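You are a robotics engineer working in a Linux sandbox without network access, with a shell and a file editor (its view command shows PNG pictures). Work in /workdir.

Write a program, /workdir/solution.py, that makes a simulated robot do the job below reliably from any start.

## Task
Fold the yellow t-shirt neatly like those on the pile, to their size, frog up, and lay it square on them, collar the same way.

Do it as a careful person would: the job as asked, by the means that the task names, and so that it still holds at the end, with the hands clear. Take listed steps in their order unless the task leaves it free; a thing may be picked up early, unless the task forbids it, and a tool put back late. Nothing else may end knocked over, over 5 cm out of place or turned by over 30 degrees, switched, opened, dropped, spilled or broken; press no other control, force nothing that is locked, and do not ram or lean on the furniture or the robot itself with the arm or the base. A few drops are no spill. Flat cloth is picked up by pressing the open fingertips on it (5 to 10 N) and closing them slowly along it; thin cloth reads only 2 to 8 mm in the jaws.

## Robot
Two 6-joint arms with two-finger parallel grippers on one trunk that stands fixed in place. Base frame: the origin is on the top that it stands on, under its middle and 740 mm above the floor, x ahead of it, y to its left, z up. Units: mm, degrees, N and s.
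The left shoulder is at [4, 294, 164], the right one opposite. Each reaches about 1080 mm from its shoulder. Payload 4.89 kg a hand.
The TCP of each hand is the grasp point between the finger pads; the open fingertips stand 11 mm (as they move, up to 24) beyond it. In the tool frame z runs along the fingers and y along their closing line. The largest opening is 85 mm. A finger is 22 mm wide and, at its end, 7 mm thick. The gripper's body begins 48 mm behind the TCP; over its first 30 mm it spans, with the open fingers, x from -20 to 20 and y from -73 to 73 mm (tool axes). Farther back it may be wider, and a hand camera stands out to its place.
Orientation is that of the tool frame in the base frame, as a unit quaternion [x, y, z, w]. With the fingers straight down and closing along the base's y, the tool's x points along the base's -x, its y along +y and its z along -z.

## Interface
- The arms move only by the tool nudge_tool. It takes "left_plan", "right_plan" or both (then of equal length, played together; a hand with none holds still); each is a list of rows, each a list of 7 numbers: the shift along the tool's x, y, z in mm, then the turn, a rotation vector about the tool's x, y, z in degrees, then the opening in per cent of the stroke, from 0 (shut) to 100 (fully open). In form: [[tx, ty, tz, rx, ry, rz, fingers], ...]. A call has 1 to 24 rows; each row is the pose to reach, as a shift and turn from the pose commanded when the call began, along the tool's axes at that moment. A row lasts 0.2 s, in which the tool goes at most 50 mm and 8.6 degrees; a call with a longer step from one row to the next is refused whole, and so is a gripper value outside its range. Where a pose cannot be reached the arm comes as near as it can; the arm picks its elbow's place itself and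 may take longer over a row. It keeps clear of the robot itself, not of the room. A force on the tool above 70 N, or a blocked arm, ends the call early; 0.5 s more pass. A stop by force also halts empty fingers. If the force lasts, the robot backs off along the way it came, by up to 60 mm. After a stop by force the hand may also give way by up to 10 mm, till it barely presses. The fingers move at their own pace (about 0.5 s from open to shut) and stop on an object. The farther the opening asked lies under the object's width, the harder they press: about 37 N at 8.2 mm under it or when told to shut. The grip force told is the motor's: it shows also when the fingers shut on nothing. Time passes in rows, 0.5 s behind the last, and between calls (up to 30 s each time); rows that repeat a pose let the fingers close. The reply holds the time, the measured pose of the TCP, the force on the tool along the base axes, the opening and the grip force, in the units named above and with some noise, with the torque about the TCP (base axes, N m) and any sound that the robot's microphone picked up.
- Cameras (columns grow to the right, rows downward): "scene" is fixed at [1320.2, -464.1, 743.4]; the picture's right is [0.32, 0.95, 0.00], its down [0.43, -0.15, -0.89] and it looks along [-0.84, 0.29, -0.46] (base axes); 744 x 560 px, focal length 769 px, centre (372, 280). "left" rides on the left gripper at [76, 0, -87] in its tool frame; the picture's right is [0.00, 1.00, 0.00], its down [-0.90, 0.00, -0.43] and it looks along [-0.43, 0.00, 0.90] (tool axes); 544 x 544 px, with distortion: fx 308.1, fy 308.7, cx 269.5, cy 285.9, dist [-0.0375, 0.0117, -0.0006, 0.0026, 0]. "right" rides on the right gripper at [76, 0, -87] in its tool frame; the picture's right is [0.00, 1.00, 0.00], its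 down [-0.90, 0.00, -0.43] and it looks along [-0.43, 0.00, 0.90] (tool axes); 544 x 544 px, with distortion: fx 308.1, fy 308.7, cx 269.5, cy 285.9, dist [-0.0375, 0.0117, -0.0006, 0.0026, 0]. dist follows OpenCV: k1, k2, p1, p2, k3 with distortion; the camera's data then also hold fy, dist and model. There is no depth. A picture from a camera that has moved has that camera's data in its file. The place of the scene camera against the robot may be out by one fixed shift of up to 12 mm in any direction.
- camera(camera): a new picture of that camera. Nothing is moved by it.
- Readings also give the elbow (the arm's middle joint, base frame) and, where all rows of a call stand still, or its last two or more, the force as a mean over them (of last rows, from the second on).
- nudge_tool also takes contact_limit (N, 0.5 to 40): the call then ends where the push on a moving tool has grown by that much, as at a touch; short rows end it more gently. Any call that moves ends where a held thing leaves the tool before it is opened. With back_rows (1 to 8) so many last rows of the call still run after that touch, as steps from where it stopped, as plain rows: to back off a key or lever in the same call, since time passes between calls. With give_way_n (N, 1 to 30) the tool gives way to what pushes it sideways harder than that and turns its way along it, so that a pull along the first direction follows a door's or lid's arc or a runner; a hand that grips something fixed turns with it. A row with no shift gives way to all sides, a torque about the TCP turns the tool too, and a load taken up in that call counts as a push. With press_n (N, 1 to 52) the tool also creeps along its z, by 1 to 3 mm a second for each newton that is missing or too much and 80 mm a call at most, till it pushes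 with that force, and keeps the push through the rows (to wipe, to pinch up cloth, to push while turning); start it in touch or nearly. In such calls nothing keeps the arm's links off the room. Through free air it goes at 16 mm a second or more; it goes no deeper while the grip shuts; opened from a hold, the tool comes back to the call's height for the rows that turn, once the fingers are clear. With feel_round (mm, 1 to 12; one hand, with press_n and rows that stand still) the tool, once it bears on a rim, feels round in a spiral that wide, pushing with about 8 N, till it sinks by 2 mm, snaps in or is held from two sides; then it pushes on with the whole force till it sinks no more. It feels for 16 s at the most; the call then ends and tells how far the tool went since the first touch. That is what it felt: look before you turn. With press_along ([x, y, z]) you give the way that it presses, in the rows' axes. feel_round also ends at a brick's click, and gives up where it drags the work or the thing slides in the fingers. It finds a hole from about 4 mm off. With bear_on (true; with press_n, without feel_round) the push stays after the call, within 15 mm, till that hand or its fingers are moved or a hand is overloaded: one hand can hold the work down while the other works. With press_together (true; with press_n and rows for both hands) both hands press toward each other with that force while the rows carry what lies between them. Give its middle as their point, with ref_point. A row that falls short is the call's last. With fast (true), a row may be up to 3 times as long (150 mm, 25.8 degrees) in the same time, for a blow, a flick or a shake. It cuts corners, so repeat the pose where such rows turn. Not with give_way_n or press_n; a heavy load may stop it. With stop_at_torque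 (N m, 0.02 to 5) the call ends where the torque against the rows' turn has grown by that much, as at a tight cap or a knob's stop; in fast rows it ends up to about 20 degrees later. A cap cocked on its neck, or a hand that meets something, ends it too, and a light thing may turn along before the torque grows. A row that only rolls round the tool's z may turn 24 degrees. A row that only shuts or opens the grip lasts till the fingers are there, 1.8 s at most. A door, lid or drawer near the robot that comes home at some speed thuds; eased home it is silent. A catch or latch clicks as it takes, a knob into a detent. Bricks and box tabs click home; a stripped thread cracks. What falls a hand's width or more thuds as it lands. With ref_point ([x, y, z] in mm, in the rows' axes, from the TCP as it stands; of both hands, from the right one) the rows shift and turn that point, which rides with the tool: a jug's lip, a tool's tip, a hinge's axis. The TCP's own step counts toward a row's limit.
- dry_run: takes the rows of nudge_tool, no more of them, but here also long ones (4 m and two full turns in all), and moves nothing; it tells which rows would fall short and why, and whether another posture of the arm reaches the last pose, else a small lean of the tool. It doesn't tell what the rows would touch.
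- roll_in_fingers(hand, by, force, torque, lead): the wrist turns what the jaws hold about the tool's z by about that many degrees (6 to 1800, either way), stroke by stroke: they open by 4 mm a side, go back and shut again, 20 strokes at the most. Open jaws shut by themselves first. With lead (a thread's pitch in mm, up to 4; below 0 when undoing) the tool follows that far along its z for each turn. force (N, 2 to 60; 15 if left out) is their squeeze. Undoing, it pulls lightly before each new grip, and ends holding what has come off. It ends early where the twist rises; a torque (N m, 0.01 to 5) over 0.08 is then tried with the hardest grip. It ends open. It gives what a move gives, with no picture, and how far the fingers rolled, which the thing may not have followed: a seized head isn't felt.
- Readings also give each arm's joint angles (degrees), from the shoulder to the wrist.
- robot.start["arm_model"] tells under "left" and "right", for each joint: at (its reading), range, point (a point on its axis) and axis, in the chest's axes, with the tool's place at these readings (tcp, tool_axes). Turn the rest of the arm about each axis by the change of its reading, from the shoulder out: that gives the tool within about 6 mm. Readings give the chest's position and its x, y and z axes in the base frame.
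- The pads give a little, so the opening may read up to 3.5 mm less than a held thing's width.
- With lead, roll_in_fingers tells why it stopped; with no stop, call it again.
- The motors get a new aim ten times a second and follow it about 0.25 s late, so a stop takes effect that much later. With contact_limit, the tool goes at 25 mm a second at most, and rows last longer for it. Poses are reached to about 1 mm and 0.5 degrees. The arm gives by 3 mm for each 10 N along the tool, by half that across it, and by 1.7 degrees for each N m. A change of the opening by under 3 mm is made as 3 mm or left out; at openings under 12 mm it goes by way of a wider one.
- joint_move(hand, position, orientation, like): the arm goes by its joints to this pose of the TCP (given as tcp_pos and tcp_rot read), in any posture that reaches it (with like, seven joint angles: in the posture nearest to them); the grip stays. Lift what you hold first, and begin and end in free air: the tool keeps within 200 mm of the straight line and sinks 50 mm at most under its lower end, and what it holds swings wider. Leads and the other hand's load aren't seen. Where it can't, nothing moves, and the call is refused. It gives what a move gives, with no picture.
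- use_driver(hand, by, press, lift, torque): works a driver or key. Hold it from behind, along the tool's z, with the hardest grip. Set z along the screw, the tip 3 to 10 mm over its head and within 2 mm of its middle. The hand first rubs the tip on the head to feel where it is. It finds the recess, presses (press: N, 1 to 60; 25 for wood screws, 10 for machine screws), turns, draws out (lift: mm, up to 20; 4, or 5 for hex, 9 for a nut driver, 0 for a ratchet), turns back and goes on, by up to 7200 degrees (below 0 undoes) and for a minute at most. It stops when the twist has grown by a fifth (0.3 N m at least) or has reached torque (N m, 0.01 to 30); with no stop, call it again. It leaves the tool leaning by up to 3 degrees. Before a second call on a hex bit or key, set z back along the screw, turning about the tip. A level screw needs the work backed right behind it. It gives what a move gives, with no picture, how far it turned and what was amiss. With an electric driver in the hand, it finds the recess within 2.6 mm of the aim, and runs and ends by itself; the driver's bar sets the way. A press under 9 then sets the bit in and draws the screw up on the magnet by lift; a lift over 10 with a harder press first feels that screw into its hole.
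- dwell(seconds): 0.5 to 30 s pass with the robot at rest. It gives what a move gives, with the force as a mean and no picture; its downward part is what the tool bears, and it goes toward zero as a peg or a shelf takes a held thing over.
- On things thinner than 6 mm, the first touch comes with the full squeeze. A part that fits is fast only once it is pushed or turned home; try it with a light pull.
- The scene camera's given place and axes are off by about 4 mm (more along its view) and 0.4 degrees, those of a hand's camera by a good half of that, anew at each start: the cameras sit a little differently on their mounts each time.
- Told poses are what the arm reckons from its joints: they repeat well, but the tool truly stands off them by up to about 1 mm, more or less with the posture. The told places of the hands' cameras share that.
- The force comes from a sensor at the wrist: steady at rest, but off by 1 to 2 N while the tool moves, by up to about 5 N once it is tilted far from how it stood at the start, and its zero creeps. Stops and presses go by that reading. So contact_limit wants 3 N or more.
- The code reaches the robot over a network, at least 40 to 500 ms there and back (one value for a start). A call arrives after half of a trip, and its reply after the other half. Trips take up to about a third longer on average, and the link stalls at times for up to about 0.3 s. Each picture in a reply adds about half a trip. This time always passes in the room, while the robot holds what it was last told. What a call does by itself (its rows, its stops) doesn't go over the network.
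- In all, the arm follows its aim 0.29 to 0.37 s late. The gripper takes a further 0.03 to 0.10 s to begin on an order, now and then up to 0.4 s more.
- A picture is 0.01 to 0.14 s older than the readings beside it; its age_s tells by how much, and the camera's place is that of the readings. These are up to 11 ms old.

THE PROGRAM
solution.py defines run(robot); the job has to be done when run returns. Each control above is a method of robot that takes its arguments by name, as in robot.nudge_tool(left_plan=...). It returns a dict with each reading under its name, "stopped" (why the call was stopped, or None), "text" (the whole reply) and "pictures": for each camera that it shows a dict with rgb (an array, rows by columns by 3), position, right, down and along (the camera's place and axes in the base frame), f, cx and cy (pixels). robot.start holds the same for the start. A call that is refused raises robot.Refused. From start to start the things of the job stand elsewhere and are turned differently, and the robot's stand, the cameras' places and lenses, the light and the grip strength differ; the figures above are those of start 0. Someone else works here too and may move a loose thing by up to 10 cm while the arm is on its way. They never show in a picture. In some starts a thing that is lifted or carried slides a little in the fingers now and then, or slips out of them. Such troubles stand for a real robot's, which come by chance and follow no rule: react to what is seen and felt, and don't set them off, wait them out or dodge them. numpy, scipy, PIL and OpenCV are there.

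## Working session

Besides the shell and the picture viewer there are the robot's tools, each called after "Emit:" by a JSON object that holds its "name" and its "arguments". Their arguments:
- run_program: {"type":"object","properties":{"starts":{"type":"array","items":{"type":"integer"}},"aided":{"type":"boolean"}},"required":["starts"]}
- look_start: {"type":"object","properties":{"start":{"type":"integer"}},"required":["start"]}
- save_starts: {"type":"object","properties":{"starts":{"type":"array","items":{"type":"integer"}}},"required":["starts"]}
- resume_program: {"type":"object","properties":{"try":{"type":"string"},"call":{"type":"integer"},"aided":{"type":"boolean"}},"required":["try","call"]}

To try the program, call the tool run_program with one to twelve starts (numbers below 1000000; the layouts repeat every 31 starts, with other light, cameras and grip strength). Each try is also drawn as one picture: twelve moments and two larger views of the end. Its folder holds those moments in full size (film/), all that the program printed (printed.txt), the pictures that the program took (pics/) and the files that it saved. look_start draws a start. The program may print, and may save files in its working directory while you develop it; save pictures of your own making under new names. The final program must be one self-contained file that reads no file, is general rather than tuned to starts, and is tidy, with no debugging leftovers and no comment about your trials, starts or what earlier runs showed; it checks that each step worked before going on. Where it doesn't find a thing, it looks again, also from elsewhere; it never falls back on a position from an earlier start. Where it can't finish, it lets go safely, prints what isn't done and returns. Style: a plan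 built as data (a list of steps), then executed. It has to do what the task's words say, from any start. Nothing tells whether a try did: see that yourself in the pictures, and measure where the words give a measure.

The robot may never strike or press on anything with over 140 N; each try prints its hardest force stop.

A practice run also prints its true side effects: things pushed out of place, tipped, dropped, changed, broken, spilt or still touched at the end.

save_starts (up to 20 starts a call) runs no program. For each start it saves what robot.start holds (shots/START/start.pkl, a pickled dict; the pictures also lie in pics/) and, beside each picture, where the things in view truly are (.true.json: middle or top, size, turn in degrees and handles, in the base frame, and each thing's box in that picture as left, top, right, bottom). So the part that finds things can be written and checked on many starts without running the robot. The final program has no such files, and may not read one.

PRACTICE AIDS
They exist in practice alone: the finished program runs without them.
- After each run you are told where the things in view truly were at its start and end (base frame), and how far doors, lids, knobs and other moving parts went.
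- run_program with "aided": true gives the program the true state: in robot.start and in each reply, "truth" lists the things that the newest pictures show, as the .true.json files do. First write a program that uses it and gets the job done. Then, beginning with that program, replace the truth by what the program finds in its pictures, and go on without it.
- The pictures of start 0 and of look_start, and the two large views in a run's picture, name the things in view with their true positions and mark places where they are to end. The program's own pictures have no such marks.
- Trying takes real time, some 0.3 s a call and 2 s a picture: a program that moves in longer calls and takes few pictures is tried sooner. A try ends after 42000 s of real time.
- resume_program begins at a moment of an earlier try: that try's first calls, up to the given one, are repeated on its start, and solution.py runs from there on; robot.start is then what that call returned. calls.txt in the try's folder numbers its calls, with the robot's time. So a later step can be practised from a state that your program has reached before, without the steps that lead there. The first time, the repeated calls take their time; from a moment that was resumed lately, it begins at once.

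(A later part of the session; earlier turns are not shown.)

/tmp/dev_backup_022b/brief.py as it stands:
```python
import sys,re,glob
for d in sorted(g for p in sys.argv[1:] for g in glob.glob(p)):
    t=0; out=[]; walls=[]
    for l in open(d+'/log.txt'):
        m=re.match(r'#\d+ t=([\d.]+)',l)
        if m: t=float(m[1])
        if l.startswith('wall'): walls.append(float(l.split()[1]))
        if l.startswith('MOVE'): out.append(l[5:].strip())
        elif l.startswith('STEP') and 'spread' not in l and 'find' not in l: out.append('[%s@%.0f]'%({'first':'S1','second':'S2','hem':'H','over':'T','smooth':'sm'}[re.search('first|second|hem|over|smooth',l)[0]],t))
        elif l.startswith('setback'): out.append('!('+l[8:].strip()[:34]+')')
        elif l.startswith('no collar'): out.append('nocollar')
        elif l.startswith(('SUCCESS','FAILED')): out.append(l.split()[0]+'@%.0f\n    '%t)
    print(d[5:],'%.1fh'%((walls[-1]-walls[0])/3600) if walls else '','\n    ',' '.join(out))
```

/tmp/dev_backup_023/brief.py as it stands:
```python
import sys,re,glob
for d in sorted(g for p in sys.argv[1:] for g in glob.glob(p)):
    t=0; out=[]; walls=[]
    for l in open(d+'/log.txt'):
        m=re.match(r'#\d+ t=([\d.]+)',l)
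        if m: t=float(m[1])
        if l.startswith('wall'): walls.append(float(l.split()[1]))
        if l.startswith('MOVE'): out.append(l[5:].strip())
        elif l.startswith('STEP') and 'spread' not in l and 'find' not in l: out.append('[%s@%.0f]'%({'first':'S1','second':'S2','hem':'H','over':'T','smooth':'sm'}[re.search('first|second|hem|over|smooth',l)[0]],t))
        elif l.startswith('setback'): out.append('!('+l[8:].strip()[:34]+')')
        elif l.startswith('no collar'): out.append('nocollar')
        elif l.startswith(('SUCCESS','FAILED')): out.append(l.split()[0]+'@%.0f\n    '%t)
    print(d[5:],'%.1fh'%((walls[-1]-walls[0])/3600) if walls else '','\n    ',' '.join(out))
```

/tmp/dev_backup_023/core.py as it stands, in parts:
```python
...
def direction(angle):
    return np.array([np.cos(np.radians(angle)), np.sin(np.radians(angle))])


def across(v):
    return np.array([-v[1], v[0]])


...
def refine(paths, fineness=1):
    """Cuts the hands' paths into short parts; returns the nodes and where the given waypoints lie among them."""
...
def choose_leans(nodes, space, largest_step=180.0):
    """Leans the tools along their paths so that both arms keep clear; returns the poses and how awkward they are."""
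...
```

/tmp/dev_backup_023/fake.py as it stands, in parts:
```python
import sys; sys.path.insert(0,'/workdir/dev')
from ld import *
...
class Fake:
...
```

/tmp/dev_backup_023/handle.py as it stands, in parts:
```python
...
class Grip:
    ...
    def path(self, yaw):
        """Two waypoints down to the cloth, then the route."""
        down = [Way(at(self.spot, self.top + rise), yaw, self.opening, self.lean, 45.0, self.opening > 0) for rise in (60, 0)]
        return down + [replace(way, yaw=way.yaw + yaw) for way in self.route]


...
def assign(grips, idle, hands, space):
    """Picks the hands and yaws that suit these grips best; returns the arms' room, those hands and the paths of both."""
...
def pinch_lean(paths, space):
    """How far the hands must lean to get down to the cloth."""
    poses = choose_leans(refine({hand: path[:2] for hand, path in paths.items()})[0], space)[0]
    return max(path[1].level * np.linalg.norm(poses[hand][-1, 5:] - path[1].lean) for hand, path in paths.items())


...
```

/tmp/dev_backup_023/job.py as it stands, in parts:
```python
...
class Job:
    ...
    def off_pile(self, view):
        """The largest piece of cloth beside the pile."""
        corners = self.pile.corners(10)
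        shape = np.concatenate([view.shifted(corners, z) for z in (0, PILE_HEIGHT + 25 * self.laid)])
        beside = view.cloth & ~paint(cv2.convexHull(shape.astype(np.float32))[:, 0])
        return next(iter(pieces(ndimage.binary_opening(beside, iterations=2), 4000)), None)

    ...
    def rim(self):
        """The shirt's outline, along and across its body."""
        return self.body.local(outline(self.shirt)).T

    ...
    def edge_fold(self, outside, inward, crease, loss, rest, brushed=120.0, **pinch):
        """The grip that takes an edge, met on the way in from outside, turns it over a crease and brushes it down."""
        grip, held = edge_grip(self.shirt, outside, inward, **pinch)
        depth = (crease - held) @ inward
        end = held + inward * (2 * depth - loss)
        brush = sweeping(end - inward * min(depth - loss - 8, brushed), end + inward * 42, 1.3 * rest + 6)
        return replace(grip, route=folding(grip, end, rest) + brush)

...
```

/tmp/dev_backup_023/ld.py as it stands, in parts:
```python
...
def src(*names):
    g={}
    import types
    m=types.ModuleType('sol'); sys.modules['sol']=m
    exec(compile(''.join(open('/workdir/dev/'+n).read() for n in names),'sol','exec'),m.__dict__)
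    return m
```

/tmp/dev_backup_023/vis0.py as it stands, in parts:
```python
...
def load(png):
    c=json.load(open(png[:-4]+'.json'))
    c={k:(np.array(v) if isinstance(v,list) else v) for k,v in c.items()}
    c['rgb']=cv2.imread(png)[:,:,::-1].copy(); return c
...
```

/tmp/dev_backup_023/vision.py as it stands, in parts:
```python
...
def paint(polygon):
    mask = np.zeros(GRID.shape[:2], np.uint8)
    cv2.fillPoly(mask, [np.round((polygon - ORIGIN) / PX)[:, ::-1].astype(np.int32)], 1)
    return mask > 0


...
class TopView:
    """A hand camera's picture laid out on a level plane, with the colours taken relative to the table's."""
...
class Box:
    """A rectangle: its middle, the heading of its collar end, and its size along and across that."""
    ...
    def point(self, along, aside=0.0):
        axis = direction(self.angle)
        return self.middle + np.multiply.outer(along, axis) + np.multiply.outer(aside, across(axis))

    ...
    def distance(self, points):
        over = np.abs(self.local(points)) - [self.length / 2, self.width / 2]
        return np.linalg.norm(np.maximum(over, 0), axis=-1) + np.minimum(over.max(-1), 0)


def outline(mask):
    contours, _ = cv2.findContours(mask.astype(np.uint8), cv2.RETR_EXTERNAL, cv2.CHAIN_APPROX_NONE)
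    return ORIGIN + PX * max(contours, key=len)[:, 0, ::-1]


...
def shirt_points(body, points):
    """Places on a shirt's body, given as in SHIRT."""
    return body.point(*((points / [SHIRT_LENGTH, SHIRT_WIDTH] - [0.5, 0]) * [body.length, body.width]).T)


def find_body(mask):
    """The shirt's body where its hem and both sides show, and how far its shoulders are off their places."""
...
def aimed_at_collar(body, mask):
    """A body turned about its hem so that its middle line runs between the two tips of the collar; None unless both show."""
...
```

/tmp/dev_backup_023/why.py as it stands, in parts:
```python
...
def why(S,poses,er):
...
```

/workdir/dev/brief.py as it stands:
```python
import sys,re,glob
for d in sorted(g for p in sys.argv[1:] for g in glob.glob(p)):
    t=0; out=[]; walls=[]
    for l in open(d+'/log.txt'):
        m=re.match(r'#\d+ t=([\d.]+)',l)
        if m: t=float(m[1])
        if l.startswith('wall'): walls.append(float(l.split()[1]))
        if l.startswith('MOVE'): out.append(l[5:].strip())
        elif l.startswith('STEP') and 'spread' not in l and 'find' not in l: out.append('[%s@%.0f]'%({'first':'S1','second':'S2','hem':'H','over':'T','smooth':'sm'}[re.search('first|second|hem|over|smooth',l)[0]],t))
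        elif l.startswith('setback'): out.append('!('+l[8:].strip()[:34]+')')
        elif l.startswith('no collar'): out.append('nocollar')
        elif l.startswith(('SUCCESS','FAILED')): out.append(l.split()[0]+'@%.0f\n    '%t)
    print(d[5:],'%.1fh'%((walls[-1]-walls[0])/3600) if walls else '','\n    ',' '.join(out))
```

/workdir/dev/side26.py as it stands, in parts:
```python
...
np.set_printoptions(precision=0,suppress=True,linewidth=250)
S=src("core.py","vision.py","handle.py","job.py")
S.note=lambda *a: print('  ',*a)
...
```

View /workdir/view/a.png

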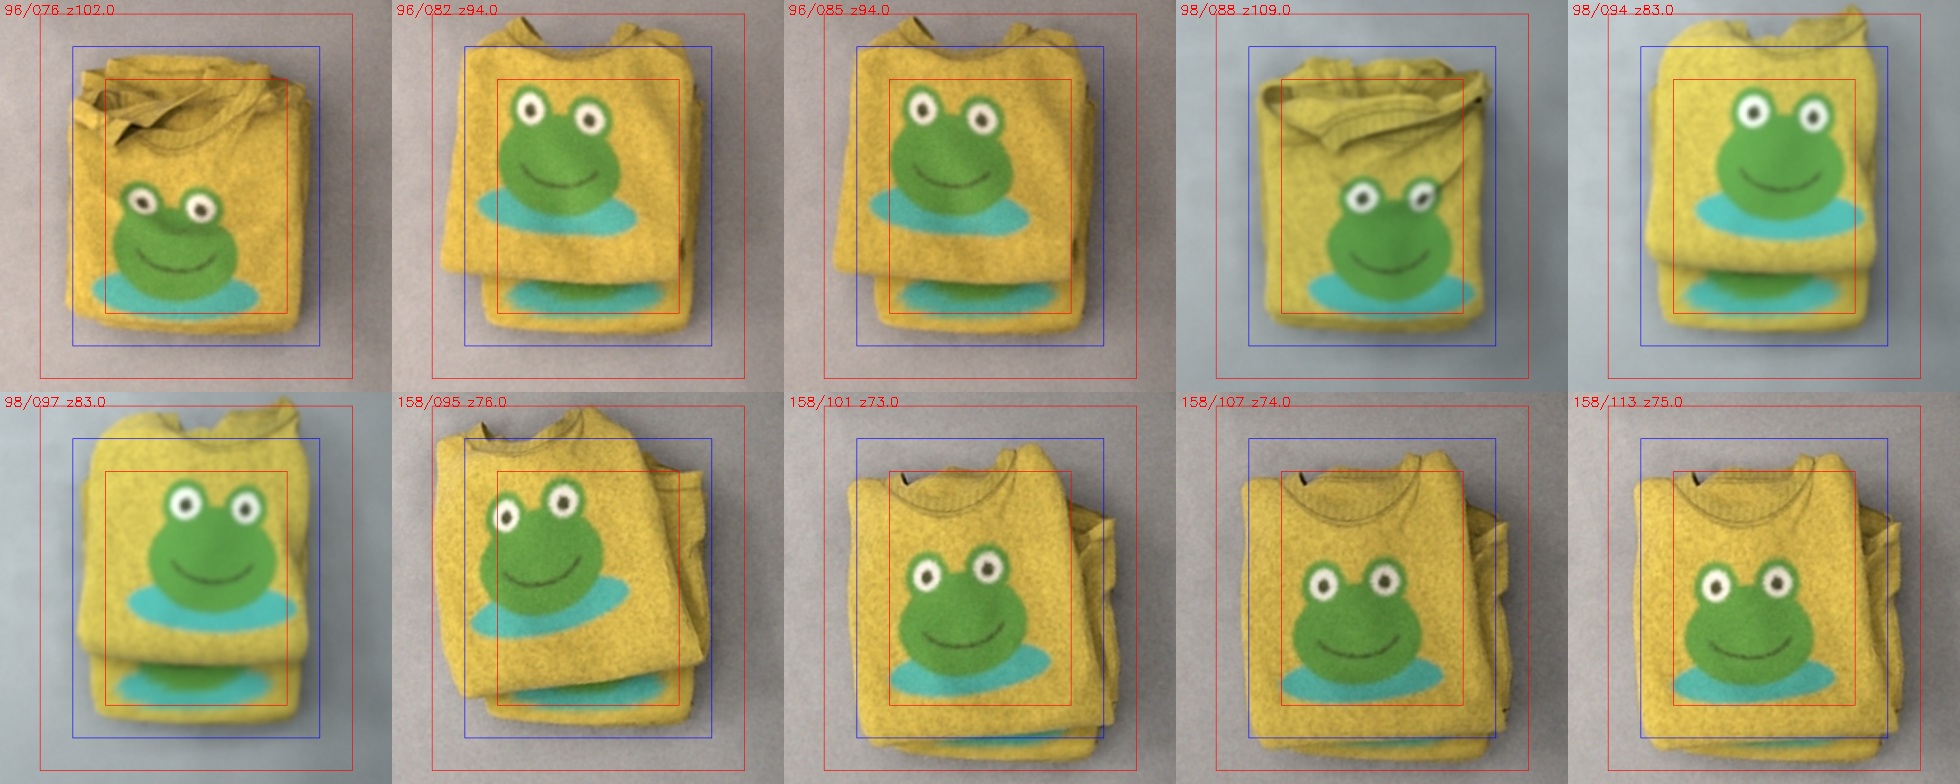

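```bash
cd /workdir; cat > /tmp/final.py <<'E'
import sys,glob,re,json
import numpy as np
np.set_printoptions(precision=0,suppress=True,linewidth=200)
for d in sorted(g for p in sys.argv[1:] for g in glob.glob(p)):
    T=None; pk=None
    for l in open(d+'/log.txt'):
        m=re.match(r'#(\d+) pic \w+ (\{.*)',l)
        if m and json.loads(m[2]).get('pile'): T=json.loads(m[2]); n=m[1]
        if l.startswith('packet'): v=list(map(float,l.split()[1:])); pk=v[1]-v[0]
        if l.startswith('offsets'): off=l.strip()
        if l.startswith('SUCCESS') or l.startswith('FAILED smooth'):
            p=T['pile'][0]; a=np.radians(p[2]+90); R=np.array([[np.cos(a),np.sin(a)],[-np.sin(a),np.cos(a)]])
            C=(np.array(T['corners'])[:,:2]-p[:2])@R.T
            nk=T.get('neck')
            print(d[5:8],d.split('start')[1],l[:4],'pk %.0f'%pk,'along',C[:,0].min().round(),C[:,0].max().round(),'L %.0f'%np.ptp(C[:,0]),'aside',C[:,1].min().round(),C[:,1].max().round(),'W %.0f'%np.ptp(C[:,1]),'z',T['top_z'],'neck',nk and (np.array(nk)[...,:2]-p[:2])@R.T,off)
E
python3 /tmp/final.py 'runs/02*'; grep -m1 -o '"name": "folded[^}]*}' -r shots/0/pics/000_scene.true.json | head; python3 -c "
import json;print(json.dumps(json.load(open('/workdir/shots/0/pics/000_scene.true.json')),indent=0)[:2500].replace('\n',' '))"
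```

```text
022 156 SUCC pk 234 along -84.0 108.0 L 192 aside -94.0 84.0 W 178 z 81.0 neck [111. -10.] offsets [ 5.  9. -1.]
022 158 FAIL pk 236 along -99.0 135.0 L 234 aside -94.0 122.0 W 216 z 75.0 neck [123.  33.] offsets [ 6.  3. -1.]
022 160 SUCC pk 233 along -96.0 100.0 L 196 aside -90.0 95.0 W 185 z 74.0 neck [101.  -9.] offsets [1. 6. 2.]
022 164 SUCC pk 237 along -101.0 93.0 L 194 aside -96.0 94.0 W 190 z 85.0 neck [94. -3.] offsets [-4.  4. -1.]
022 170 SUCC pk 231 along -100.0 105.0 L 205 aside -94.0 100.0 W 194 z 84.0 neck [101.  -9.] offsets [5. 5. 8.]
022 172 SUCC pk 241 along -105.0 99.0 L 204 aside -100.0 87.0 W 187 z 74.0 neck [101.  -2.] offsets [ 1. -6.  1.]
022 172 SUCC pk 241 along -100.0 97.0 L 198 aside -94.0 90.0 W 184 z 78.0 neck [92. 11.] offsets [ 2. -1. -1.]
022 176 SUCC pk 239 along -94.0 101.0 L 195 aside -91.0 81.0 W 172 z 77.0 neck [105. -13.] offsets [ 1. -1. -4.]
022 183 SUCC pk 233 along -96.0 103.0 L 199 aside -88.0 91.0 W 179 z 75.0 neck [98. -7.] offsets [ 2. -0. -0.]
022 185 SUCC pk 231 along -90.0 98.0 L 187 aside -92.0 87.0 W 179 z 88.0 neck [105.   1.] offsets [ 5. 11.  1.]
022 185 SUCC pk 234 along -95.0 101.0 L 196 aside -97.0 105.0 W 202 z 76.0 neck [109.  -7.] offsets [ 5.  9. -2.]
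023 187 SUCC pk 226 along -77.0 121.0 L 198 aside -99.0 90.0 W 189 z 77.0 neck [103.   2.] offsets [ 2.  2. -2.]
023 187 SUCC pk 231 along -74.0 112.0 L 186 aside -96.0 84.0 W 180 z 79.0 neck [113. -10.] offsets [ 7. -5. -6.]
023 188 FAIL pk 239 along -122.0 85.0 L 207 aside -113.0 93.0 W 206 z 77.0 neck [91.  6.] offsets [ -5.  -2. -13.]
023 189 SUCC pk 233 along -97.0 98.0 L 195 aside -77.0 94.0 W 172 z 85.0 neck [95. -4.] offsets [2. 3. 8.]
023 189 SUCC pk 246 along -117.0 97.0 L 214 aside -87.0 88.0 W 174 z 80.0 neck [93. -6.] offsets [1. 2. 8.]
023 190 SUCC pk 238 along -100.0 100.0 L 200 aside -86.0 96.0 W 182 z 87.0 neck [92. -5.] offsets [ 3. 11.  3.]
023 190 SUCC pk 244 along -119.0 84.0 L 204 aside -100.0 93.0 W 193 z 77.0 neck [93.  9.] offsets [-3.  2.  2.]
023 191 SUCC pk 237 along -103.0 92.0 L 195 aside -94.0 86.0 W 180 z 80.0 neck [93.  1.] offsets [-3. -2.  0.]
023 193 SUCC pk 239 along -101.0 96.0 L 197 aside -87.0 86.0 W 173 z 96.0 neck [ 53. -14.] offsets [ 1. -3.  1.]
023 202 SUCC pk 231 along -103.0 90.0 L 193 aside -95.0 93.0 W 188 z 79.0 neck [ 88. -11.] offsets [-7.  0.  2.]
023 203 SUCC pk 230 along -119.0 101.0 L 220 aside -113.0 74.0 W 187 z 78.0 neck [84. -6.] offsets [1. 5. 4.]
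023 203 SUCC pk 230 along -96.0 100.0 L 195 aside -108.0 80.0 W 188 z 89.0 neck [ 95. -35.] offsets [ 2.  7. -2.]
023 206 SUCC pk 244 along -122.0 94.0 L 216 aside -100.0 98.0 W 198 z 80.0 neck [94. 13.] offsets [-2.  7. -9.]
023 216 SUCC pk 231 along -105.0 90.0 L 196 aside -90.0 91.0 W 181 z 82.0 neck [94. -9.] offsets [-5.  1. -2.]
{ "time_s": 0.0, "things": [ { "name": "yellow t-shirt", "centre": [ 414.0, -74.0, 26.0 ], "corners": [ [ 291.0, -18.0, 8.0 ], [ 416.0, -189.0, 8.0 ], [ 531.0, -73.0, 5.0 ], [ 450.0, 20.0, 31.0 ] ], "top_z": 73.0, "own_corners": [ [ 395.0, -73.0, 1.0 ], [ 445.0, -117.0, 1.0 ], [ 477.0, -145.0, 5.0 ], [ 329.0, -24.0, 1.0 ] ], "lies_open": 0.24, "neck": [ 450.0, -183.0, 1.0 ], "box": [ 357, 357, 493, 463 ] }, { "name": "empty portion cup", "centre": [ 534.0, -584.0, 15.0 ], "size": [ 42.0, 41.0, 30.0 ], "yaw": 90.0, "tilt": 0, "foot_top_z": [ 0.0, 30.0 ], "box": [ 64, 521, 102, 560 ] }, { "name": "empty portion cup", "centre": [ 590.0, -610.0, 15.0 ], "size": [ 42.0, 41.0, 30.0 ], "yaw": 90.0, "tilt": 0, "foot_top_z": [ 0.0, 30.0 ] }, { "name": "empty portion cup", "centre": [ 450.0, -616.0, 15.0 ], "size": [ 42.0, 41.0, 30.0 ], "yaw": 90.0, "tilt": 0, "foot_top_z": [ 0.0, 30.0 ], "box": [ 40, 483, 76, 519 ] }, { "name": "empty baking case", "centre": [ 580.0, -720.0, 15.0 ], "size": [ 77.0, 75.0, 29.0 ], "yaw": 90.0, "tilt": 0, "foot_top_z": [ 0.0, 29.0 ] }, { "name": "empty baking case", "centre": [ 488.0, -706.0, 15.0 ], "size": [ 77.0, 75.0, 29.0 ], "yaw": 90.0, "tilt": 0, "foot_top_z": [ 0.0, 29.0 ], "box": [ 0, 511, 14, 555 ] }, { "name": "sprinkle dish", "centre": [ 320.0, -620.0, 23.0 ], "size": [ 90.0, 88.0, 46.0 ], "yaw": 90.0, "tilt": 0, "foot_top_z": [ 0.0, 46.0 ], "box": [ 22, 409, 91, 471 ] } ] }
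```

```bash
cd /workdir; cat > /tmp/s26.py <<'E'
import sys; sys.path.insert(0,'/workdir/dev')
from fake import *
from why import why
np.set_printoptions(precision=0,suppress=True,linewidth=250)
S=src("core.py","vision.py","handle.py","job.py")
for run,pic,body in (('023_start212','074',((320.9,-133.4),-8.8,426.5,315)),('023_start212','166',None)):
    j=S.Job(Fake(26)); j.pile=S.Box(np.array([329.5,172.2]),-157.25,214,182); j.side=1; j.edge=541; j.arms.space.side[j.near]+=70
    j.view=S.TopView(load(glob.glob(f'/workdir/runs/{run}/pics/{pic}*.png')[0]),4.); j.shirt=j.off_pile(j.view)
    if body is None:
        v=S.TopView(load(glob.glob(f'/workdir/runs/{run}/pics/155*.png')[0]),4.); m=j.off_pile(v); j.body=S.aimed_at_collar(S.find_body(m)[0],m)
    else: j.body=S.Box(np.array(body[0]),*body[1:])
    print(j.body)
    body,half,sign=j.body,91,-1
    inward=-sign*S.across(S.direction(body.angle)); along,aside=j.rim(); aside=sign*aside
    hem=along[(aside>half)&(aside<half+50)].min()
    upper=j.edge_fold(body.point(body.length/2-122,sign*280),inward,body.point(0.,sign*(half-2)),0.,12.,least=6.)
    for up in (30,50,70,90):
        g=j.edge_fold(body.point(hem+up,sign*200),inward,body.point(0.,sign*(half-11)),0.,6.)
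        for gs in ([g,upper],[g]):
            r=S.assign(gs,S.IDLE,S.HANDS,j.arms.space)
            print(up,len(gs),g.spot,'room %.0f lean %.0f'%(r[0],S.pinch_lean(r[2],j.arms.space)),r[1],why(S,S.choose_leans(S.refine(r[2])[0],j.arms.space)[0],j.arms.space))
E
python3 /tmp/s26.py; cat dev/why.py; awk '/STEP fold in the second/{f++} f>=1&&f<=3' runs/023_start212/log.txt | cut -c1-170 | head -70
```

```text
Box(middle=array([ 321., -133.]), angle=-8.8, length=426.5, width=315)
30 2 [ 114. -218.] room -17 lean 30 ('right', 'left') 
     l:table 15 @5/14 [ 405. -186.   12.   -9.    0.    9.   48.]
     r:self -17 @0/14 [ 114. -218.   65.  171.   32.   24.   -9.]
     gap -8 balls 10,19 @1 [ 387. -304.    5.   -9.   32.    4.   -6.] [ 114. -218.    5.  171.   32.   29.  -10.]

30 1 [ 114. -218.] room -17 lean 35 ('right',) 
     l:wallE 10 @0/13 [400. 420. 260.   0.  85.  -9.  -9.]
     r:self -17 @0/13 [ 114. -218.   65.  171.   32.   24.   -9.]
     gap 101 balls 1,19 @7 [400. 420. 260.   0.  85.  -9.  -9.] [ 130. -114.   26.  171.   26.    9.   39.]

50 2 [ 133. -224.] room -13 lean 25 ('right', 'left') 
     l:table 15 @5/14 [ 405. -186.   12.   -9.    0.    9.   48.]
     r:self -13 @0/14 [ 133. -224.   65.  171.   32.   19.   -8.]
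     gap -8 balls 10,19 @1 [ 387. -304.    5.   -9.   32.    4.   -6.] [ 133. -224.    5.  171.   32.   24.   -9.]

50 1 [ 133. -224.] room -9 lean 30 ('right',) 
     l:wallE 10 @0/13 [400. 420. 260.   0.  85.  -9.  -9.]
     r:self -9 @0/13 [ 133. -224.   65.  171.   32.   24.   -9.]
     gap 107 balls 1,19 @7 [400. 420. 260.   0.  85.  -9.  -9.] [ 150. -115.   26.  171.   26.    9.   39.]

70 2 [ 152. -230.] room -12 lean 20 ('right', 'left') 
     l:table 15 @5/14 [ 405. -186.   12.   -9.    0.    9.   48.]
     r:span -12 @1/14 [ 152. -230.    5.  171.   32.   19.   -8.]
     gap -5 balls 10,19 @1 [ 387. -304.    5.   -9.   32.    4.   -6.] [ 152. -230.    5.  171.   32.   19.   -8.]

70 1 [ 152. -230.] room -4 lean 25 ('right',) 
     l:wallE 10 @0/13 [400. 420. 260.   0.  85.  -9.  -9.]
     r:self -4 @0/13 [ 152. -230.   65.  171.   32.   19.   -8.]
     gap 115 balls 1,19 @7 [400. 420. 260.   0.  85.  -9.  -9.] [ 170. -115.   26.  171.   26.    9.   39.]

90 2 [ 171. -237.] room -3 lean 20 ('right', 'left') 
     l:table 15 @5/14 [ 405. -186.   12.   -9.    0.    9.   48.]
     r:roll -3 @1/14 [ 171. -237.    5.  171.   32.   19.   -8.]
     gap 5 balls 17,17 @0 [ 387. -304.   65.   -9.   32.    9.   -6.] [ 171. -237.   65.  171.   32.   14.   -7.]

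90 1 [ 171. -237.] room -3 lean 20 ('right',) 
     l:wallE 10 @0/13 [400. 420. 260.   0.  85.  -9.  -9.]
     r:roll -3 @1/13 [ 171. -237.    5.  171.   32.   19.   -8.]
     gap 123 balls 1,19 @7 [400. 420. 260.   0.  85.  -9.  -9.] [ 190. -114.   26.  171.   26.    9.   39.]

Box(middle=array([ 312., -140.]), angle=-12.767791769411126, length=np.float64(431.92688136929166), width=np.float64(306.3208705317956))
30 2 [ 103. -214.] room -26 lean 45 ('right', 'left') 
     l:table 14 @5/14 [ 395. -196.   12.  -13.    0.   13.   48.]
     r:span -26 @1/14 [ 103. -214.    5.  167.   32.   23.  -10.]
     gap 5 balls 10,19 @1 [ 368. -318.    5.  -13.   32.    4.   -6.] [ 103. -214.    5.  167.   32.   23.  -10.]

30 1 [ 103. -214.] room -6 lean 25 ('left',) 
     l:mast 9 @11/13 [ 125. -117.   14.  -13.   26.   17.   34.]
     r:wallT -6 @1/13 [ 400. -420.  260.    0.   85.  -18.  -18.]
     gap -1 balls 19,3 @1 [ 103. -214.    5.  -13.   32.  -25.    1.] [ 400. -420.  260.    0.   85.  -18.  -18.]

50 2 [ 122. -222.] room -18 lean 30 ('right', 'left') 
     l:table 14 @5/14 [ 395. -196.   12.  -13.    0.   13.   48.]
     r:self -18 @0/14 [ 122. -222.   65.  167.   32.    4.   -6.]
     gap -9 balls 10,19 @1 [ 368. -318.    5.  -13.   32.    9.   -7.] [ 122. -222.    5.  167.   32.   28.  -12.]

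50 1 [ 122. -222.] room -18 lean 35 ('right',) 
     l:wallE 10 @0/13 [400. 420. 260.   0.  85.  -9.  -9.]
     r:self -18 @0/13 [ 122. -222.   65.  167.   32.    4.   -6.]
     gap 109 balls 1,19 @7 [400. 420. 260.   0.  85.  -9.  -9.] [ 148. -106.   26.  167.   26.   13.   39.]

70 2 [ 141. -228.] room -22 lean 25 ('right', 'left') 
     l:table 14 @5/14 [ 395. -196.   12.  -13.    0.   13.   48.]
     r:span -22 @1/14 [ 141. -228.    5.  167.   32.   18.   -9.]
     gap -11 balls 10,19 @1 [ 368. -318.    5.  -13.   32.    4.   -6.] [ 141. -228.    5.  167.   32.   18.   -9.]

70 1 [ 141. -228.] room -12 lean 30 ('right',) 
     l:wallE 10 @0/13 [400. 420. 260.   0.  85.  -9.  -9.]
     r:self -12 @0/13 [ 141. -228.   65.  167.   32.   23.  -10.]
     gap 120 balls 1,19 @7 [400. 420. 260.   0.  85.  -9.  -9.] [ 168. -110.   26.  167.   26.   13.   39.]

90 2 [ 160. -234.] room -14 lean 20 ('right', 'left') 
     l:table 27 @5/14 [ 395. -196.   12.  -13.    0.   13.   39.]
     r:span -14 @1/14 [ 160. -234.    5.  167.   32.   18.   -9.]
     gap 5 balls 17,17 @0 [ 368. -318.   65.  -13.   32.    9.   -7.] [ 160. -234.   65.  167.   32.   14.   -8.]

90 1 [ 160. -234.] room -6 lean 25 ('right',) 
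     l:wallE 10 @0/13 [400. 420. 260.   0.  85.  -9.  -9.]
     r:self -6 @0/13 [ 160. -234.   65.  167.   32.   18.   -9.]
     gap 132 balls 1,19 @7 [400. 420. 260.   0.  85.  -9.  -9.] [ 188. -112.   26.  167.   26.   13.   39.]

import numpy as np
NAMES='reach span radius roll front wallE wallT table mast self'.split()
def why(S,poses,er):
    B={};txt=[]
    for h,P in poses.items():
        o=[S.arm_balls(h,v[:3],v[3],v[5:],v[4],er) for v in P]
        B[h]=np.concatenate([x[0] for x in o]); R=np.concatenate([x[1] for x in o])
        k,c=np.unravel_index(R.argmin(),R.shape); txt.append(f'{h[0]}:{NAMES[c]} {R.min():.0f} @{k}/{len(P)} {P[k].round()}')
    if len(B)==2:
        d=np.linalg.norm(B['left'][:,:,None]-B['right'][:,None],axis=-1)-S.RADII[:,None]-S.RADII-8
        k,a,b=np.unravel_index(d.argmin(),d.shape); txt.append(f'gap {d.min():.0f} balls {a},{b} @{k} {poses["left"][k].round()} {poses["right"][k].round()}')
    return '\n     '+'\n     '.join(txt)+'\n'
STEP fold in the second side
take 3 strain 0 {'left': (array([ 385.5, -302.8]), -9)}
#57 t=142.9 (+7.2) real=30 rows=17  
      left tip [ 385.9 -302.3    9.3] yaw -9 lean [-10.5  -3.5] F [0.1, -0.4, 1.8] w 32.4 gf 0.0
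      right tip [ 400.1 -419.8  266.6] yaw -0 lean [-0.  -8.9] F [0.0, 0.8, 1.5] w 85.2 gf 0.0
#58 t=145.1 (+2.2) real=94 rows=4 {'press_n': 7.0} 
      left tip [ 389.3 -302.6    5.4] yaw -9 lean [-10.9  -3.4] F [-0.4, -0.2, 4.4] w 11.2 gf 1.0
#59 t=146.7 (+1.6) real=88 rows=4  
      left tip [ 387.8 -302.3    5.6] yaw -9 lean [-11.   -3.4] F [0.4, 0.0, 5.3] w 4.4 gf 40.2
#60 t=150.1 (+3.4) real=183 rows=12  
      left tip [ 411.7 -140.2   47.8] yaw -9 lean [ 9.3 48.2] F [0.1, -0.7, 1.0] w 26.0 gf 0.1
      right tip [ 400.  -419.6  260.1] yaw -0 lean [-0.1 -0.1] F [-0.7, 0.0, 1.1] w 85.2 gf 0.0
#61 t=153.3 (+3.2) real=75 rows=12  
      left tip [ 410.5 -150.7   97.5] yaw -9 lean [ 5.6 34.3] F [-0.3, -0.3, 0.5] w 26.0 gf 0.0
      right tip [ 399.9 -420.6  260. ] yaw -0 lean [-0.1 -0.1] F [-1.0, 0.9, 1.6] w 85.2 gf 0.0
#62 t=156.6 (+3.3) real=14 rows=12  
      left tip [405.4 269.7 398.2] yaw -0 lean [11.9  0.1] F [-0.1, -0.5, -1.0] w 85.2 gf 0.0
      right tip [ 491.7 -150.1  543.3] yaw -0 lean [11.7  0.1] F [-0.5, -0.2, 0.2] w 85.2 gf 0.0
#63 pic left {"centre": [329.0, -146.0, 8.0], "corners": [[106.0, -255.0, 2.0], [503.0, -256.0, 7.0], [548.0, -119.0, 2.0], [136.0, 10.0, 7.0]], "top_z": 37.0, "own_corne
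#64 pic right {"centre": [329.0, -146.0, 8.0], "corners": [[106.0, -255.0, 2.0], [503.0, -256.0, 7.0], [548.0, -119.0, 2.0], [136.0, 10.0, 7.0]], "top_z": 37.0, "own_corn
profile [1, -1] [ 19.  18.  16.  13.  11.  10.   3.   0.  -2.  -5.  -6.  -7.  -9. -10. -11. -12. -13. -14. -16. -19.  63.  62.  57.  50.  42.  35.  26.  16.  12.  10.   9
   3.]
STEP fold in the second side
take 3 strain 0 {'right': (array([ 184.9, -222.1]), 171)}
#65 t=162.8 (+6.2) real=17 rows=13  
      left tip [403.2 351.5 322.6] yaw -0 lean [5.5 0.1] F [0.3, -0.6, 0.0] w 85.2 gf 0.1
      right tip [ 324.  -189.2  283.8] yaw 93 lean [ 5.1 -2.6] F [-0.8, 0.0, 1.7] w 55.2 gf 0.0
#66 t=166.7 (+3.9) real=47 rows=13  
      left tip [400.  420.1 269.1] yaw -0 lean [-9.1 -9.2] F [0.4, -0.5, 0.7] w 85.2 gf 0.0
      right tip [ 184.6 -222.5   11.3] yaw 171 lean [19.1 -8.2] F [-0.7, -0.2, 0.2] w 30.8 gf 0.1
#67 t=168.9 (+2.2) real=84 rows=4 {'press_n': 7.0} 
      right tip [ 180.7 -220.4    5.5] yaw 171 lean [19.  -8.5] F [1.2, 1.1, 8.2] w 11.6 gf 1.7
#68 t=170.5 (+1.6) real=81 rows=4  
      right tip [ 182.3 -220.6    5.5] yaw 171 lean [19.  -8.5] F [0.0, 1.5, 6.6] w 4.0 gf 39.9
#69 t=173.6 (+3.1) real=135 rows=11  
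      left tip [400.1 420.1 270. ] yaw -0 lean [-9.1 -9.2] F [0.2, -0.6, 0.6] w 85.2 gf 0.1
      right tip [ 198.8 -134.8   38.9] yaw 171 lean [ 9.5 39.4] F [-1.2, 0.3, -0.5] w 25.6 gf 0.1
#70 t=176.4 (+2.8) real=20 rows=10  
      left tip [400.1 420.2 269. ] yaw -0 lean [-9.1 -9.2] F [0.2, -0.7, 1.0] w 85.2 gf 0.1
      right tip [ 197.9 -146.2   89.9] yaw 171 lean [ 5.7 34.1] F [-1.8, 1.1, -0.7] w 25.6 gf 0.1
#71 t=179.7 (+3.3) real=9 rows=12  
      left tip [403.6 344.7 331.7] yaw -0 lean [ 1.1 -4.6] F [0.0, 0.1, 0.1] w 85.2 gf 0.2
      right tip [ 344.5 -147.9  317.4] yaw 85 lean [ 8.7 17.1] F [-1.3, 0.2, 0.0] w 55.6 gf 0.0
#72 t=182.8 (+3.1) real=9 rows=12  
      left tip [406.5 270.5 398.2] yaw 0 lean [11.8 -0.3] F [-0.3, 0.6, -1.1] w 85.2 gf 0.1
      right tip [ 491.4 -150.5  543.3] yaw -0 lean [11.9  0.1] F [-0.7, 0.5, 0.9] w 85.2 gf 0.0
#73 pic left {"centre": [325.0, -149.0, 8.0], "corners": [[118.0, -237.0, 9.0], [501.0, -255.0, 9.0], [544.0, -119.0, 2.0], [126.0, -2.0, 6.0]], "top_z": 36.0, "own_corne
#74 pic right {"centre": [325.0, -149.0, 8.0], "corners": [[118.0, -237.0, 9.0], [501.0, -255.0, 9.0], [544.0, -119.0, 2.0], [126.0, -2.0, 6.0]], "top_z": 36.0, "own_corn
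profile [1, -1] [  6.   5.   4.   2.   2.  -0.  -4.  -7.  -7. -10. -11. -11. -12. -14. -15. -15. -15. -16. -17. -20.  12.  52.  59.  59.  25.   5.   9.  12.  13.  13.  13
   4.]
STEP fold in the second side
take 4 strain 2 {'right': (array([ 202.3, -187.5]), -9)}
#75 t=188.8 (+6.0) real=28 rows=14  
      left tip [400.1 420.3 269.3] yaw 0 lean [-9.1 -9.1] F [0.1, -0.5, 0.9] w 85.2 gf 0.1
      right tip [ 201.4 -186.4    8.9] yaw -9 lean [ 9.1 -6.5] F [-0.4, -0.8, 1.4] w 32.0 gf 0.1
#76 t=190.9 (+2.1) real=77 rows=4 {'press_n': 7.0} 
      right tip [ 203.4 -187.2    5.4] yaw -10 lean [ 9.  -6.3] F [-1.0, -1.6, 6.3] w 9.2 gf 1.9
#77 t=192.5 (+1.6) real=76 rows=4  
      right tip [ 202.4 -185.9    5.7] yaw -10 lean [ 9.2 -6.4] F [0.8, -0.4, 4.2] w 3.6 gf 39.5
#78 t=196.0 (+3.5) real=148 rows=11  
      left tip [400.1 420.  269.7] yaw -0 lean [-9.2 -9.1] F [0.4, -0.7, 0.8] w 85.2 gf 0.1
      right tip [ 195.4 -223.4   19.5] yaw -9 lean [ 33.3 -16.3] F [-0.4, -0.1, -0.4] w 3.6 gf 39.9
#79 t=198.8 (+2.8) real=78 rows=10  
      left tip [400.1 419.8 269.6] yaw -0 lean [-9.2 -9.1] F [0.1, -0.7, 0.6] w 85.2 gf 0.1
      right tip [ 189.9 -265.3   82.9] yaw -9 lean [14.8  4. ] F [-0.9, -0.1, 0.2] w 26.4 gf 0.1
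#80 t=201.6 (+2.8) real=14 rows=10  
      left tip [400.2 419.9 269.5] yaw -0 lean [-9.2 -9.1] F [0.2, -0.4, 1.2] w 85.2 gf 0.0
      right tip [ 202.4 -183.8   90.1] yaw -9 lean [ 5.4 34. ] F [-1.5, 1.1, -0.2] w 26.4 gf 0.1
#81 t=205.0 (+3.4) real=11 rows=12  
      left tip [406.3 270.1 397. ] yaw -0 lean [11.8 -0.1] F [0.0, 0.2, -0.8] w 85.2 gf 0.0
```

```bash
cd /workdir; cat > /tmp/s26b.py <<'E'
import sys; sys.path.insert(0,'/workdir/dev')
from fake import *
np.set_printoptions(precision=0,suppress=True,linewidth=250)
S=src("core.py","vision.py","handle.py","job.py")
j=S.Job(Fake(26)); j.pile=S.Box(np.array([329.5,172.2]),-157.25,214,182); j.side=1; j.edge=541; j.arms.space.side[j.near]+=70
sh=np.array([[0,151],[110,151],[232,152],[235,175],[260,205],[340,200],[380,132],[428,52]],float)
full=lambda b: S.paint(S.shirt_points(b,np.r_[sh,sh[::-1]*[1,-1]]))
for ang in (5,0,-5,-10,-15,-20):
  for y in (-130,-115,-100,-85):
    body=j.body=S.Box(np.array([325.,y]),ang,430,308); j.shirt=full(body); half=91; txt=''
    d=j.pile.distance(S.outline(j.shirt)).min()
    if d<-12: continue
    for sign in (-1,1):
        inward=-sign*S.across(S.direction(body.angle))
        upper=j.edge_fold(body.point(body.length/2-122,sign*280),inward,body.point(0.,sign*(half-2)),0.,12.,least=6.)
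        for up in (30,50,70)[:3 if sign<0 else 1]:
            g=j.edge_fold(body.point(-215+up,sign*200),inward,body.point(0.,sign*(half-11)),0.,6.)
            r=S.assign([g,upper],S.IDLE,S.HANDS,j.arms.space)
            txt+=' | %d: %.0f L%.0f'%(up,r[0],S.pinch_lean(r[2],j.arms.space))
    print(ang,y,'pile %.0f'%d,txt,flush=True)
E
python3 /tmp/s26b.py
```

```text
5 -130 pile 1  | 30: -5 L35 | 50: 2 L25 | 70: 5 L20 | 30: 9 L10
0 -130 pile 10  | 30: -7 L45 | 50: -1 L40 | 70: -2 L25 | 30: 9 L5
0 -115 pile -2  | 30: -8 L45 | 50: -5 L30 | 70: 2 L20 | 30: 10 L5
-5 -130 pile 17  | 30: -16 L45 | 50: -10 L40 | 70: -18 L20 | 30: 12 L0
-5 -115 pile 1  | 30: -13 L25 | 50: -9 L25 | 70: -13 L15 | 30: 13 L0
-5 -100 pile -9  | 30: 0 L25 | 50: -2 L25 | 70: -5 L15 | 30: 10 L0
-10 -130 pile 9  | 30: -25 L25 | 50: -17 L25 | 70: -10 L20 | 30: 10 L0
-10 -115 pile -2  | 30: -12 L25 | 50: -2 L25 | 70: -4 L20 | 30: 11 L0
-15 -130 pile 1  | 30: -21 L45 | 50: -14 L25 | 70: -16 L20 | 30: 10 L0
-15 -115 pile -8  | 30: -6 L45 | 50: -18 L20 | 70: -9 L20 | 30: 7 L0
-20 -130 pile -5  | 30: -7 L40 | 50: 0 L45 | 70: -17 L45 | 30: 12 L0
```

```bash
cd /workdir; python3 dev/brief.py runs/022_start181 'runs/0*_start26' 'runs/0*_start57' 'runs/0*_start88' 'runs/0*_start119' 'runs/0*_start150'; awk '/STEP fold in the second/{f=1} f' runs/022_start181/log.txt | grep -E -A7 "^take" | grep -vE "^#|rows" | cut -c1-150 | head -40; cat > /tmp/leans.py <<'E'
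import sys,glob,re
rows=[]
for d in sorted(g for p in sys.argv[1:] for g in glob.glob(p)):
    L=open(d+'/log.txt').read().split('\n'); step=''
    for i,l in enumerate(L):
        if l.startswith('STEP'): step=l[5:25]
        if 'press_n' in l:
            k=i+1
            while L[k].startswith('      '): k+=1
            k+=1
            while k<len(L) and L[k].startswith('      '):
                m=re.search(r'lean \[ *(-?[\d.]+) +(-?[\d.]+) *\].* w ([\d.]+)',L[k]); k+=1
                if m: rows.append(((float(m[1])**2+float(m[2])**2)**.5,float(m[3]),d[5:],step))
for r in sorted(rows)[::-1][:40]: print('%.0f %.1f'%r[:2],*r[2:])
E
python3 /tmp/leans.py 'runs/019*' 'runs/02*'; python3 dev/seq.py 6 runs/022_start181
```

```text
007_start26 0.0h 
     !(a pinch came up empty) !(a pinch came up empty)
008_start26  
     one ends hem hem shoulders ends hem
013_start57 1.5h 
     one ends hem [S1@83] [S2@99] [S2@114] [S2@129] [H@143] !(a pinch came up empty) [H@160]
018_start88 1.9h 
     one ends deepest one ends deepest one ends !(a pinch came up empty) one
020_start150 0.8h 
     one ends !(a pinch came up empty) one !(the arms have no room for a move) one !(the right hand fell short) one !(the arms have no room for a move) one !(the arms cannot reach a carry) one !(the arms have no room for a move) one !(the arms cannot reach a carry) one !(the arms cannot reach a carry) one !(the arms cannot reach a carry) one !(the arms cannot reach a carry) one !(the arms cannot reach a carry) one !(the arms cannot reach a carry) one !(the arms have no room for a move) one !(the arms have no room for a move) one !(the arms have no room for a move)
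022_start181 3.8h 
     one ends sleeves hem [S1@112] [S2@133] !(a pinch came up empty) [S2@150] [S2@171] !(the arms have no room for a move) FAILED@176
     one ends sleeves hem !(the arms have no room for a move) hem !(the arms have no room for a move) hem !(the arms have no room for a move) hem !(the arms have no room for a move) hem !(the arms have no room for a move) hem !(the arms have no room for a move) one ends sleeves
take 2 strain 0 {'left': (array([ 383.2, -340.2]), -11)}
      left tip [ 384.5 -340.2    9.3] yaw -10 lean [-10.8  -3.3] F [0.9, -0.7, -0.2] w 31.9 gf 0.1
      right tip [ 400.8 -420.1  270.7] yaw -0 lean [18. -9.] F [-0.2, -0.8, -1.0] w 84.7 gf 0.0
      left tip [ 387.7 -340.5    5.3] yaw -11 lean [-10.6  -2.9] F [-0.4, -0.9, 6.8] w 11.5 gf 0.4
      left tip [ 386.6 -339.9    4.6] yaw -11 lean [-10.9  -2.9] F [2.8, -1.0, 6.6] w 0.0 gf 43.1
--
take 1 strain 0 {'left': (array([ 385.1, -350.7]), -11)}
      left tip [ 385.4 -350.4   10.2] yaw -10 lean [-15.7  -2.3] F [1.5, -0.6, -0.6] w 31.9 gf 0.0
      right tip [ 399.6 -419.6  269.2] yaw 0 lean [ 8.9 -8.9] F [0.5, -0.8, -0.1] w 84.7 gf 0.0
      left tip [ 389.2 -351.3    5.6] yaw -10 lean [-15.4  -2.1] F [0.1, -0.4, 7.4] w 9.1 gf 0.0
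      left tip [ 388.4 -351.     5.6] yaw -10 lean [-15.6  -1.8] F [2.6, -1.2, 6.4] w 1.9 gf 15.6
--
take 2 strain 31 {'right': (array([ 120.8, -226.1]), 169)}
setback the arms have no room for a move
      left tip [399.7 270.4 397.9] yaw -0 lean [ 9.3 -0. ] F [-0.6, 0.0, -0.4] w 84.7 gf 0.1
      right tip [ 490.7 -150.   542.3] yaw 0 lean [9.2 0.1] F [-0.1, -0.4, -1.3] w 84.7 gf 0.0
      left tip [399.5 269.5 397.8] yaw 0 lean [11.9 -0.1] F [-1.4, 0.1, 0.0] w 84.7 gf 0.1
      right tip [ 491.4 -149.7  543.3] yaw 0 lean [11.8  0. ] F [-0.2, -1.1, -0.1] w 84.7 gf 0.0
--
take 1 strain 0 {'right': (array([ 502.1, -215.9]), -27)}
      left tip [400.  420.2 269.3] yaw 0 lean [-9.2 -9.1] F [1.4, -1.1, -0.8] w 84.7 gf 0.0
      right tip [ 502.6 -216.1   10.2] yaw -27 lean [0.  0.1] F [0.1, 0.1, -0.1] w 31.9 gf 0.0
      right tip [ 504.1 -217.4    3.2] yaw -27 lean [0.2 0.2] F [-1.0, -0.3, 3.1] w 11.3 gf 0.2
      right tip [ 503.  -217.1    3.2] yaw -27 lean [0.1 0.2] F [-0.3, -0.8, 2.9] w 2.9 gf 9.7
--
take 1 strain 0 {'right': (array([ 421.5, -393.7]), 7), 'left': (array([422. ,  15.6]), 67)}
      left tip [422.4  15.6   7. ] yaw 67 lean [0.1 0.1] F [0.3, -0.1, -0.1] w 32.4 gf 0.1
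      right tip [ 422.2 -394.1    8.4] yaw 7 lean [-0.   0.1] F [-0.2, 0.2, 2.1] w 32.4 gf 0.4
      left tip [424.5  16.2   1.8] yaw 67 lean [-0.3  0.5] F [1.3, -1.6, 10.4] w 8.9 gf 1.3
      right tip [ 423.8 -393.5    6.4] yaw 7 lean [-0.1 -0.2] F [-0.4, 1.2, 5.4] w 10.3 gf 1.4
--
take 1 strain 0 {'right': (array([246.7, -27.4]), -20), 'left': (array([ 490.6, -336.4]), -74)}
      left tip [ 490.4 -336.1    8.8] yaw -75 lean [-1.4  4.8] F [0.9, 0.0, 0.3] w 31.9 gf 0.0
      right tip [247.  -27.8   8.4] yaw -20 lean [ 4.7 -1.5] F [0.6, -0.3, 0.7] w 31.7 gf 0.1
      left tip [ 491.5 -338.9    3.3] yaw -75 lean [-1.4  4.8] F [-0.2, 2.5, 9.7] w 11.5 gf 1.3
      right tip [248.6 -28.    2.4] yaw -20 lean [ 4.6 -1.5] F [-1.8, -0.6, 11.3] w 11.5 gf 0.4
--
take 2 strain 6 {'right': (array([ 128.9, -225. ]), 18), 'left': (array([ 360.4, -344.8]), -90)}
      left tip [ 360.3 -344.8    8.6] yaw -90 lean [ 0.3 -4.9] F [0.6, -0.4, 0.0] w 31.9 gf 0.0
      right tip [ 129.5 -226.    10.8] yaw 19 lean [23.8  8.1] F [-0.7, -1.1, 0.3] w 31.7 gf 0.0
49 25.6 019_start115 fold in the second s
49 25.7 019_start109 fold in the second s
48 26.0 019_start98 fold the hem up to t
48 26.0 019_start93 fold the hem up to t
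47 26.0 019_start100 fold in the second s
47 25.5 019_start96 fold in the second s
47 26.0 019_start93 fold in the second s
46 26.4 019_start98 fold in the second s
46 26.5 019_start99 fold in the second s
44 25.7 019_start109 fold the hem up to t
44 25.7 019_start98 fold the hem up to t
44 25.6 019_start93 fold the hem up to t
44 26.0 019_start100 fold in the second s
43 2.4 019_start115 fold the hem up to t
43 2.0 019_start99 fold the hem up to t
43 3.6 019_start96 fold the hem up to t
42 2.0 019_start115 fold the hem up to t
42 3.9 019_start96 fold the hem up to t
40 25.9 019_start109 fold in the second s
40 2.7 019_start98 spread the shirt fac
40 26.0 019_start115 fold in the second s
40 26.4 019_start100 fold in the first si
38 26.4 019_start93 fold in the second s
38 25.7 019_start109 fold in the first si
38 26.0 019_start99 fold in the first si
38 26.0 019_start93 fold in the first si
38 25.6 019_start99 fold in the second s
37 26.5 019_start99 fold in the first si
37 26.4 019_start98 fold in the second s
37 25.9 019_start109 fold in the first si
37 26.4 019_start96 fold in the second s
37 26.4 019_start93 fold in the first si
36 25.9 019_start109 fold the hem up to t
35 26.1 019_start96 fold in the first si
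35 3.2 022_start162 spread the shirt fac
35 26.0 019_start115 fold in the first si
35 26.1 019_start96 fold in the first si
35 25.6 019_start115 fold in the first si
33 5.2 019_start99 fold the hem up to t
31 26.0 019_start98 fold in the first si
```

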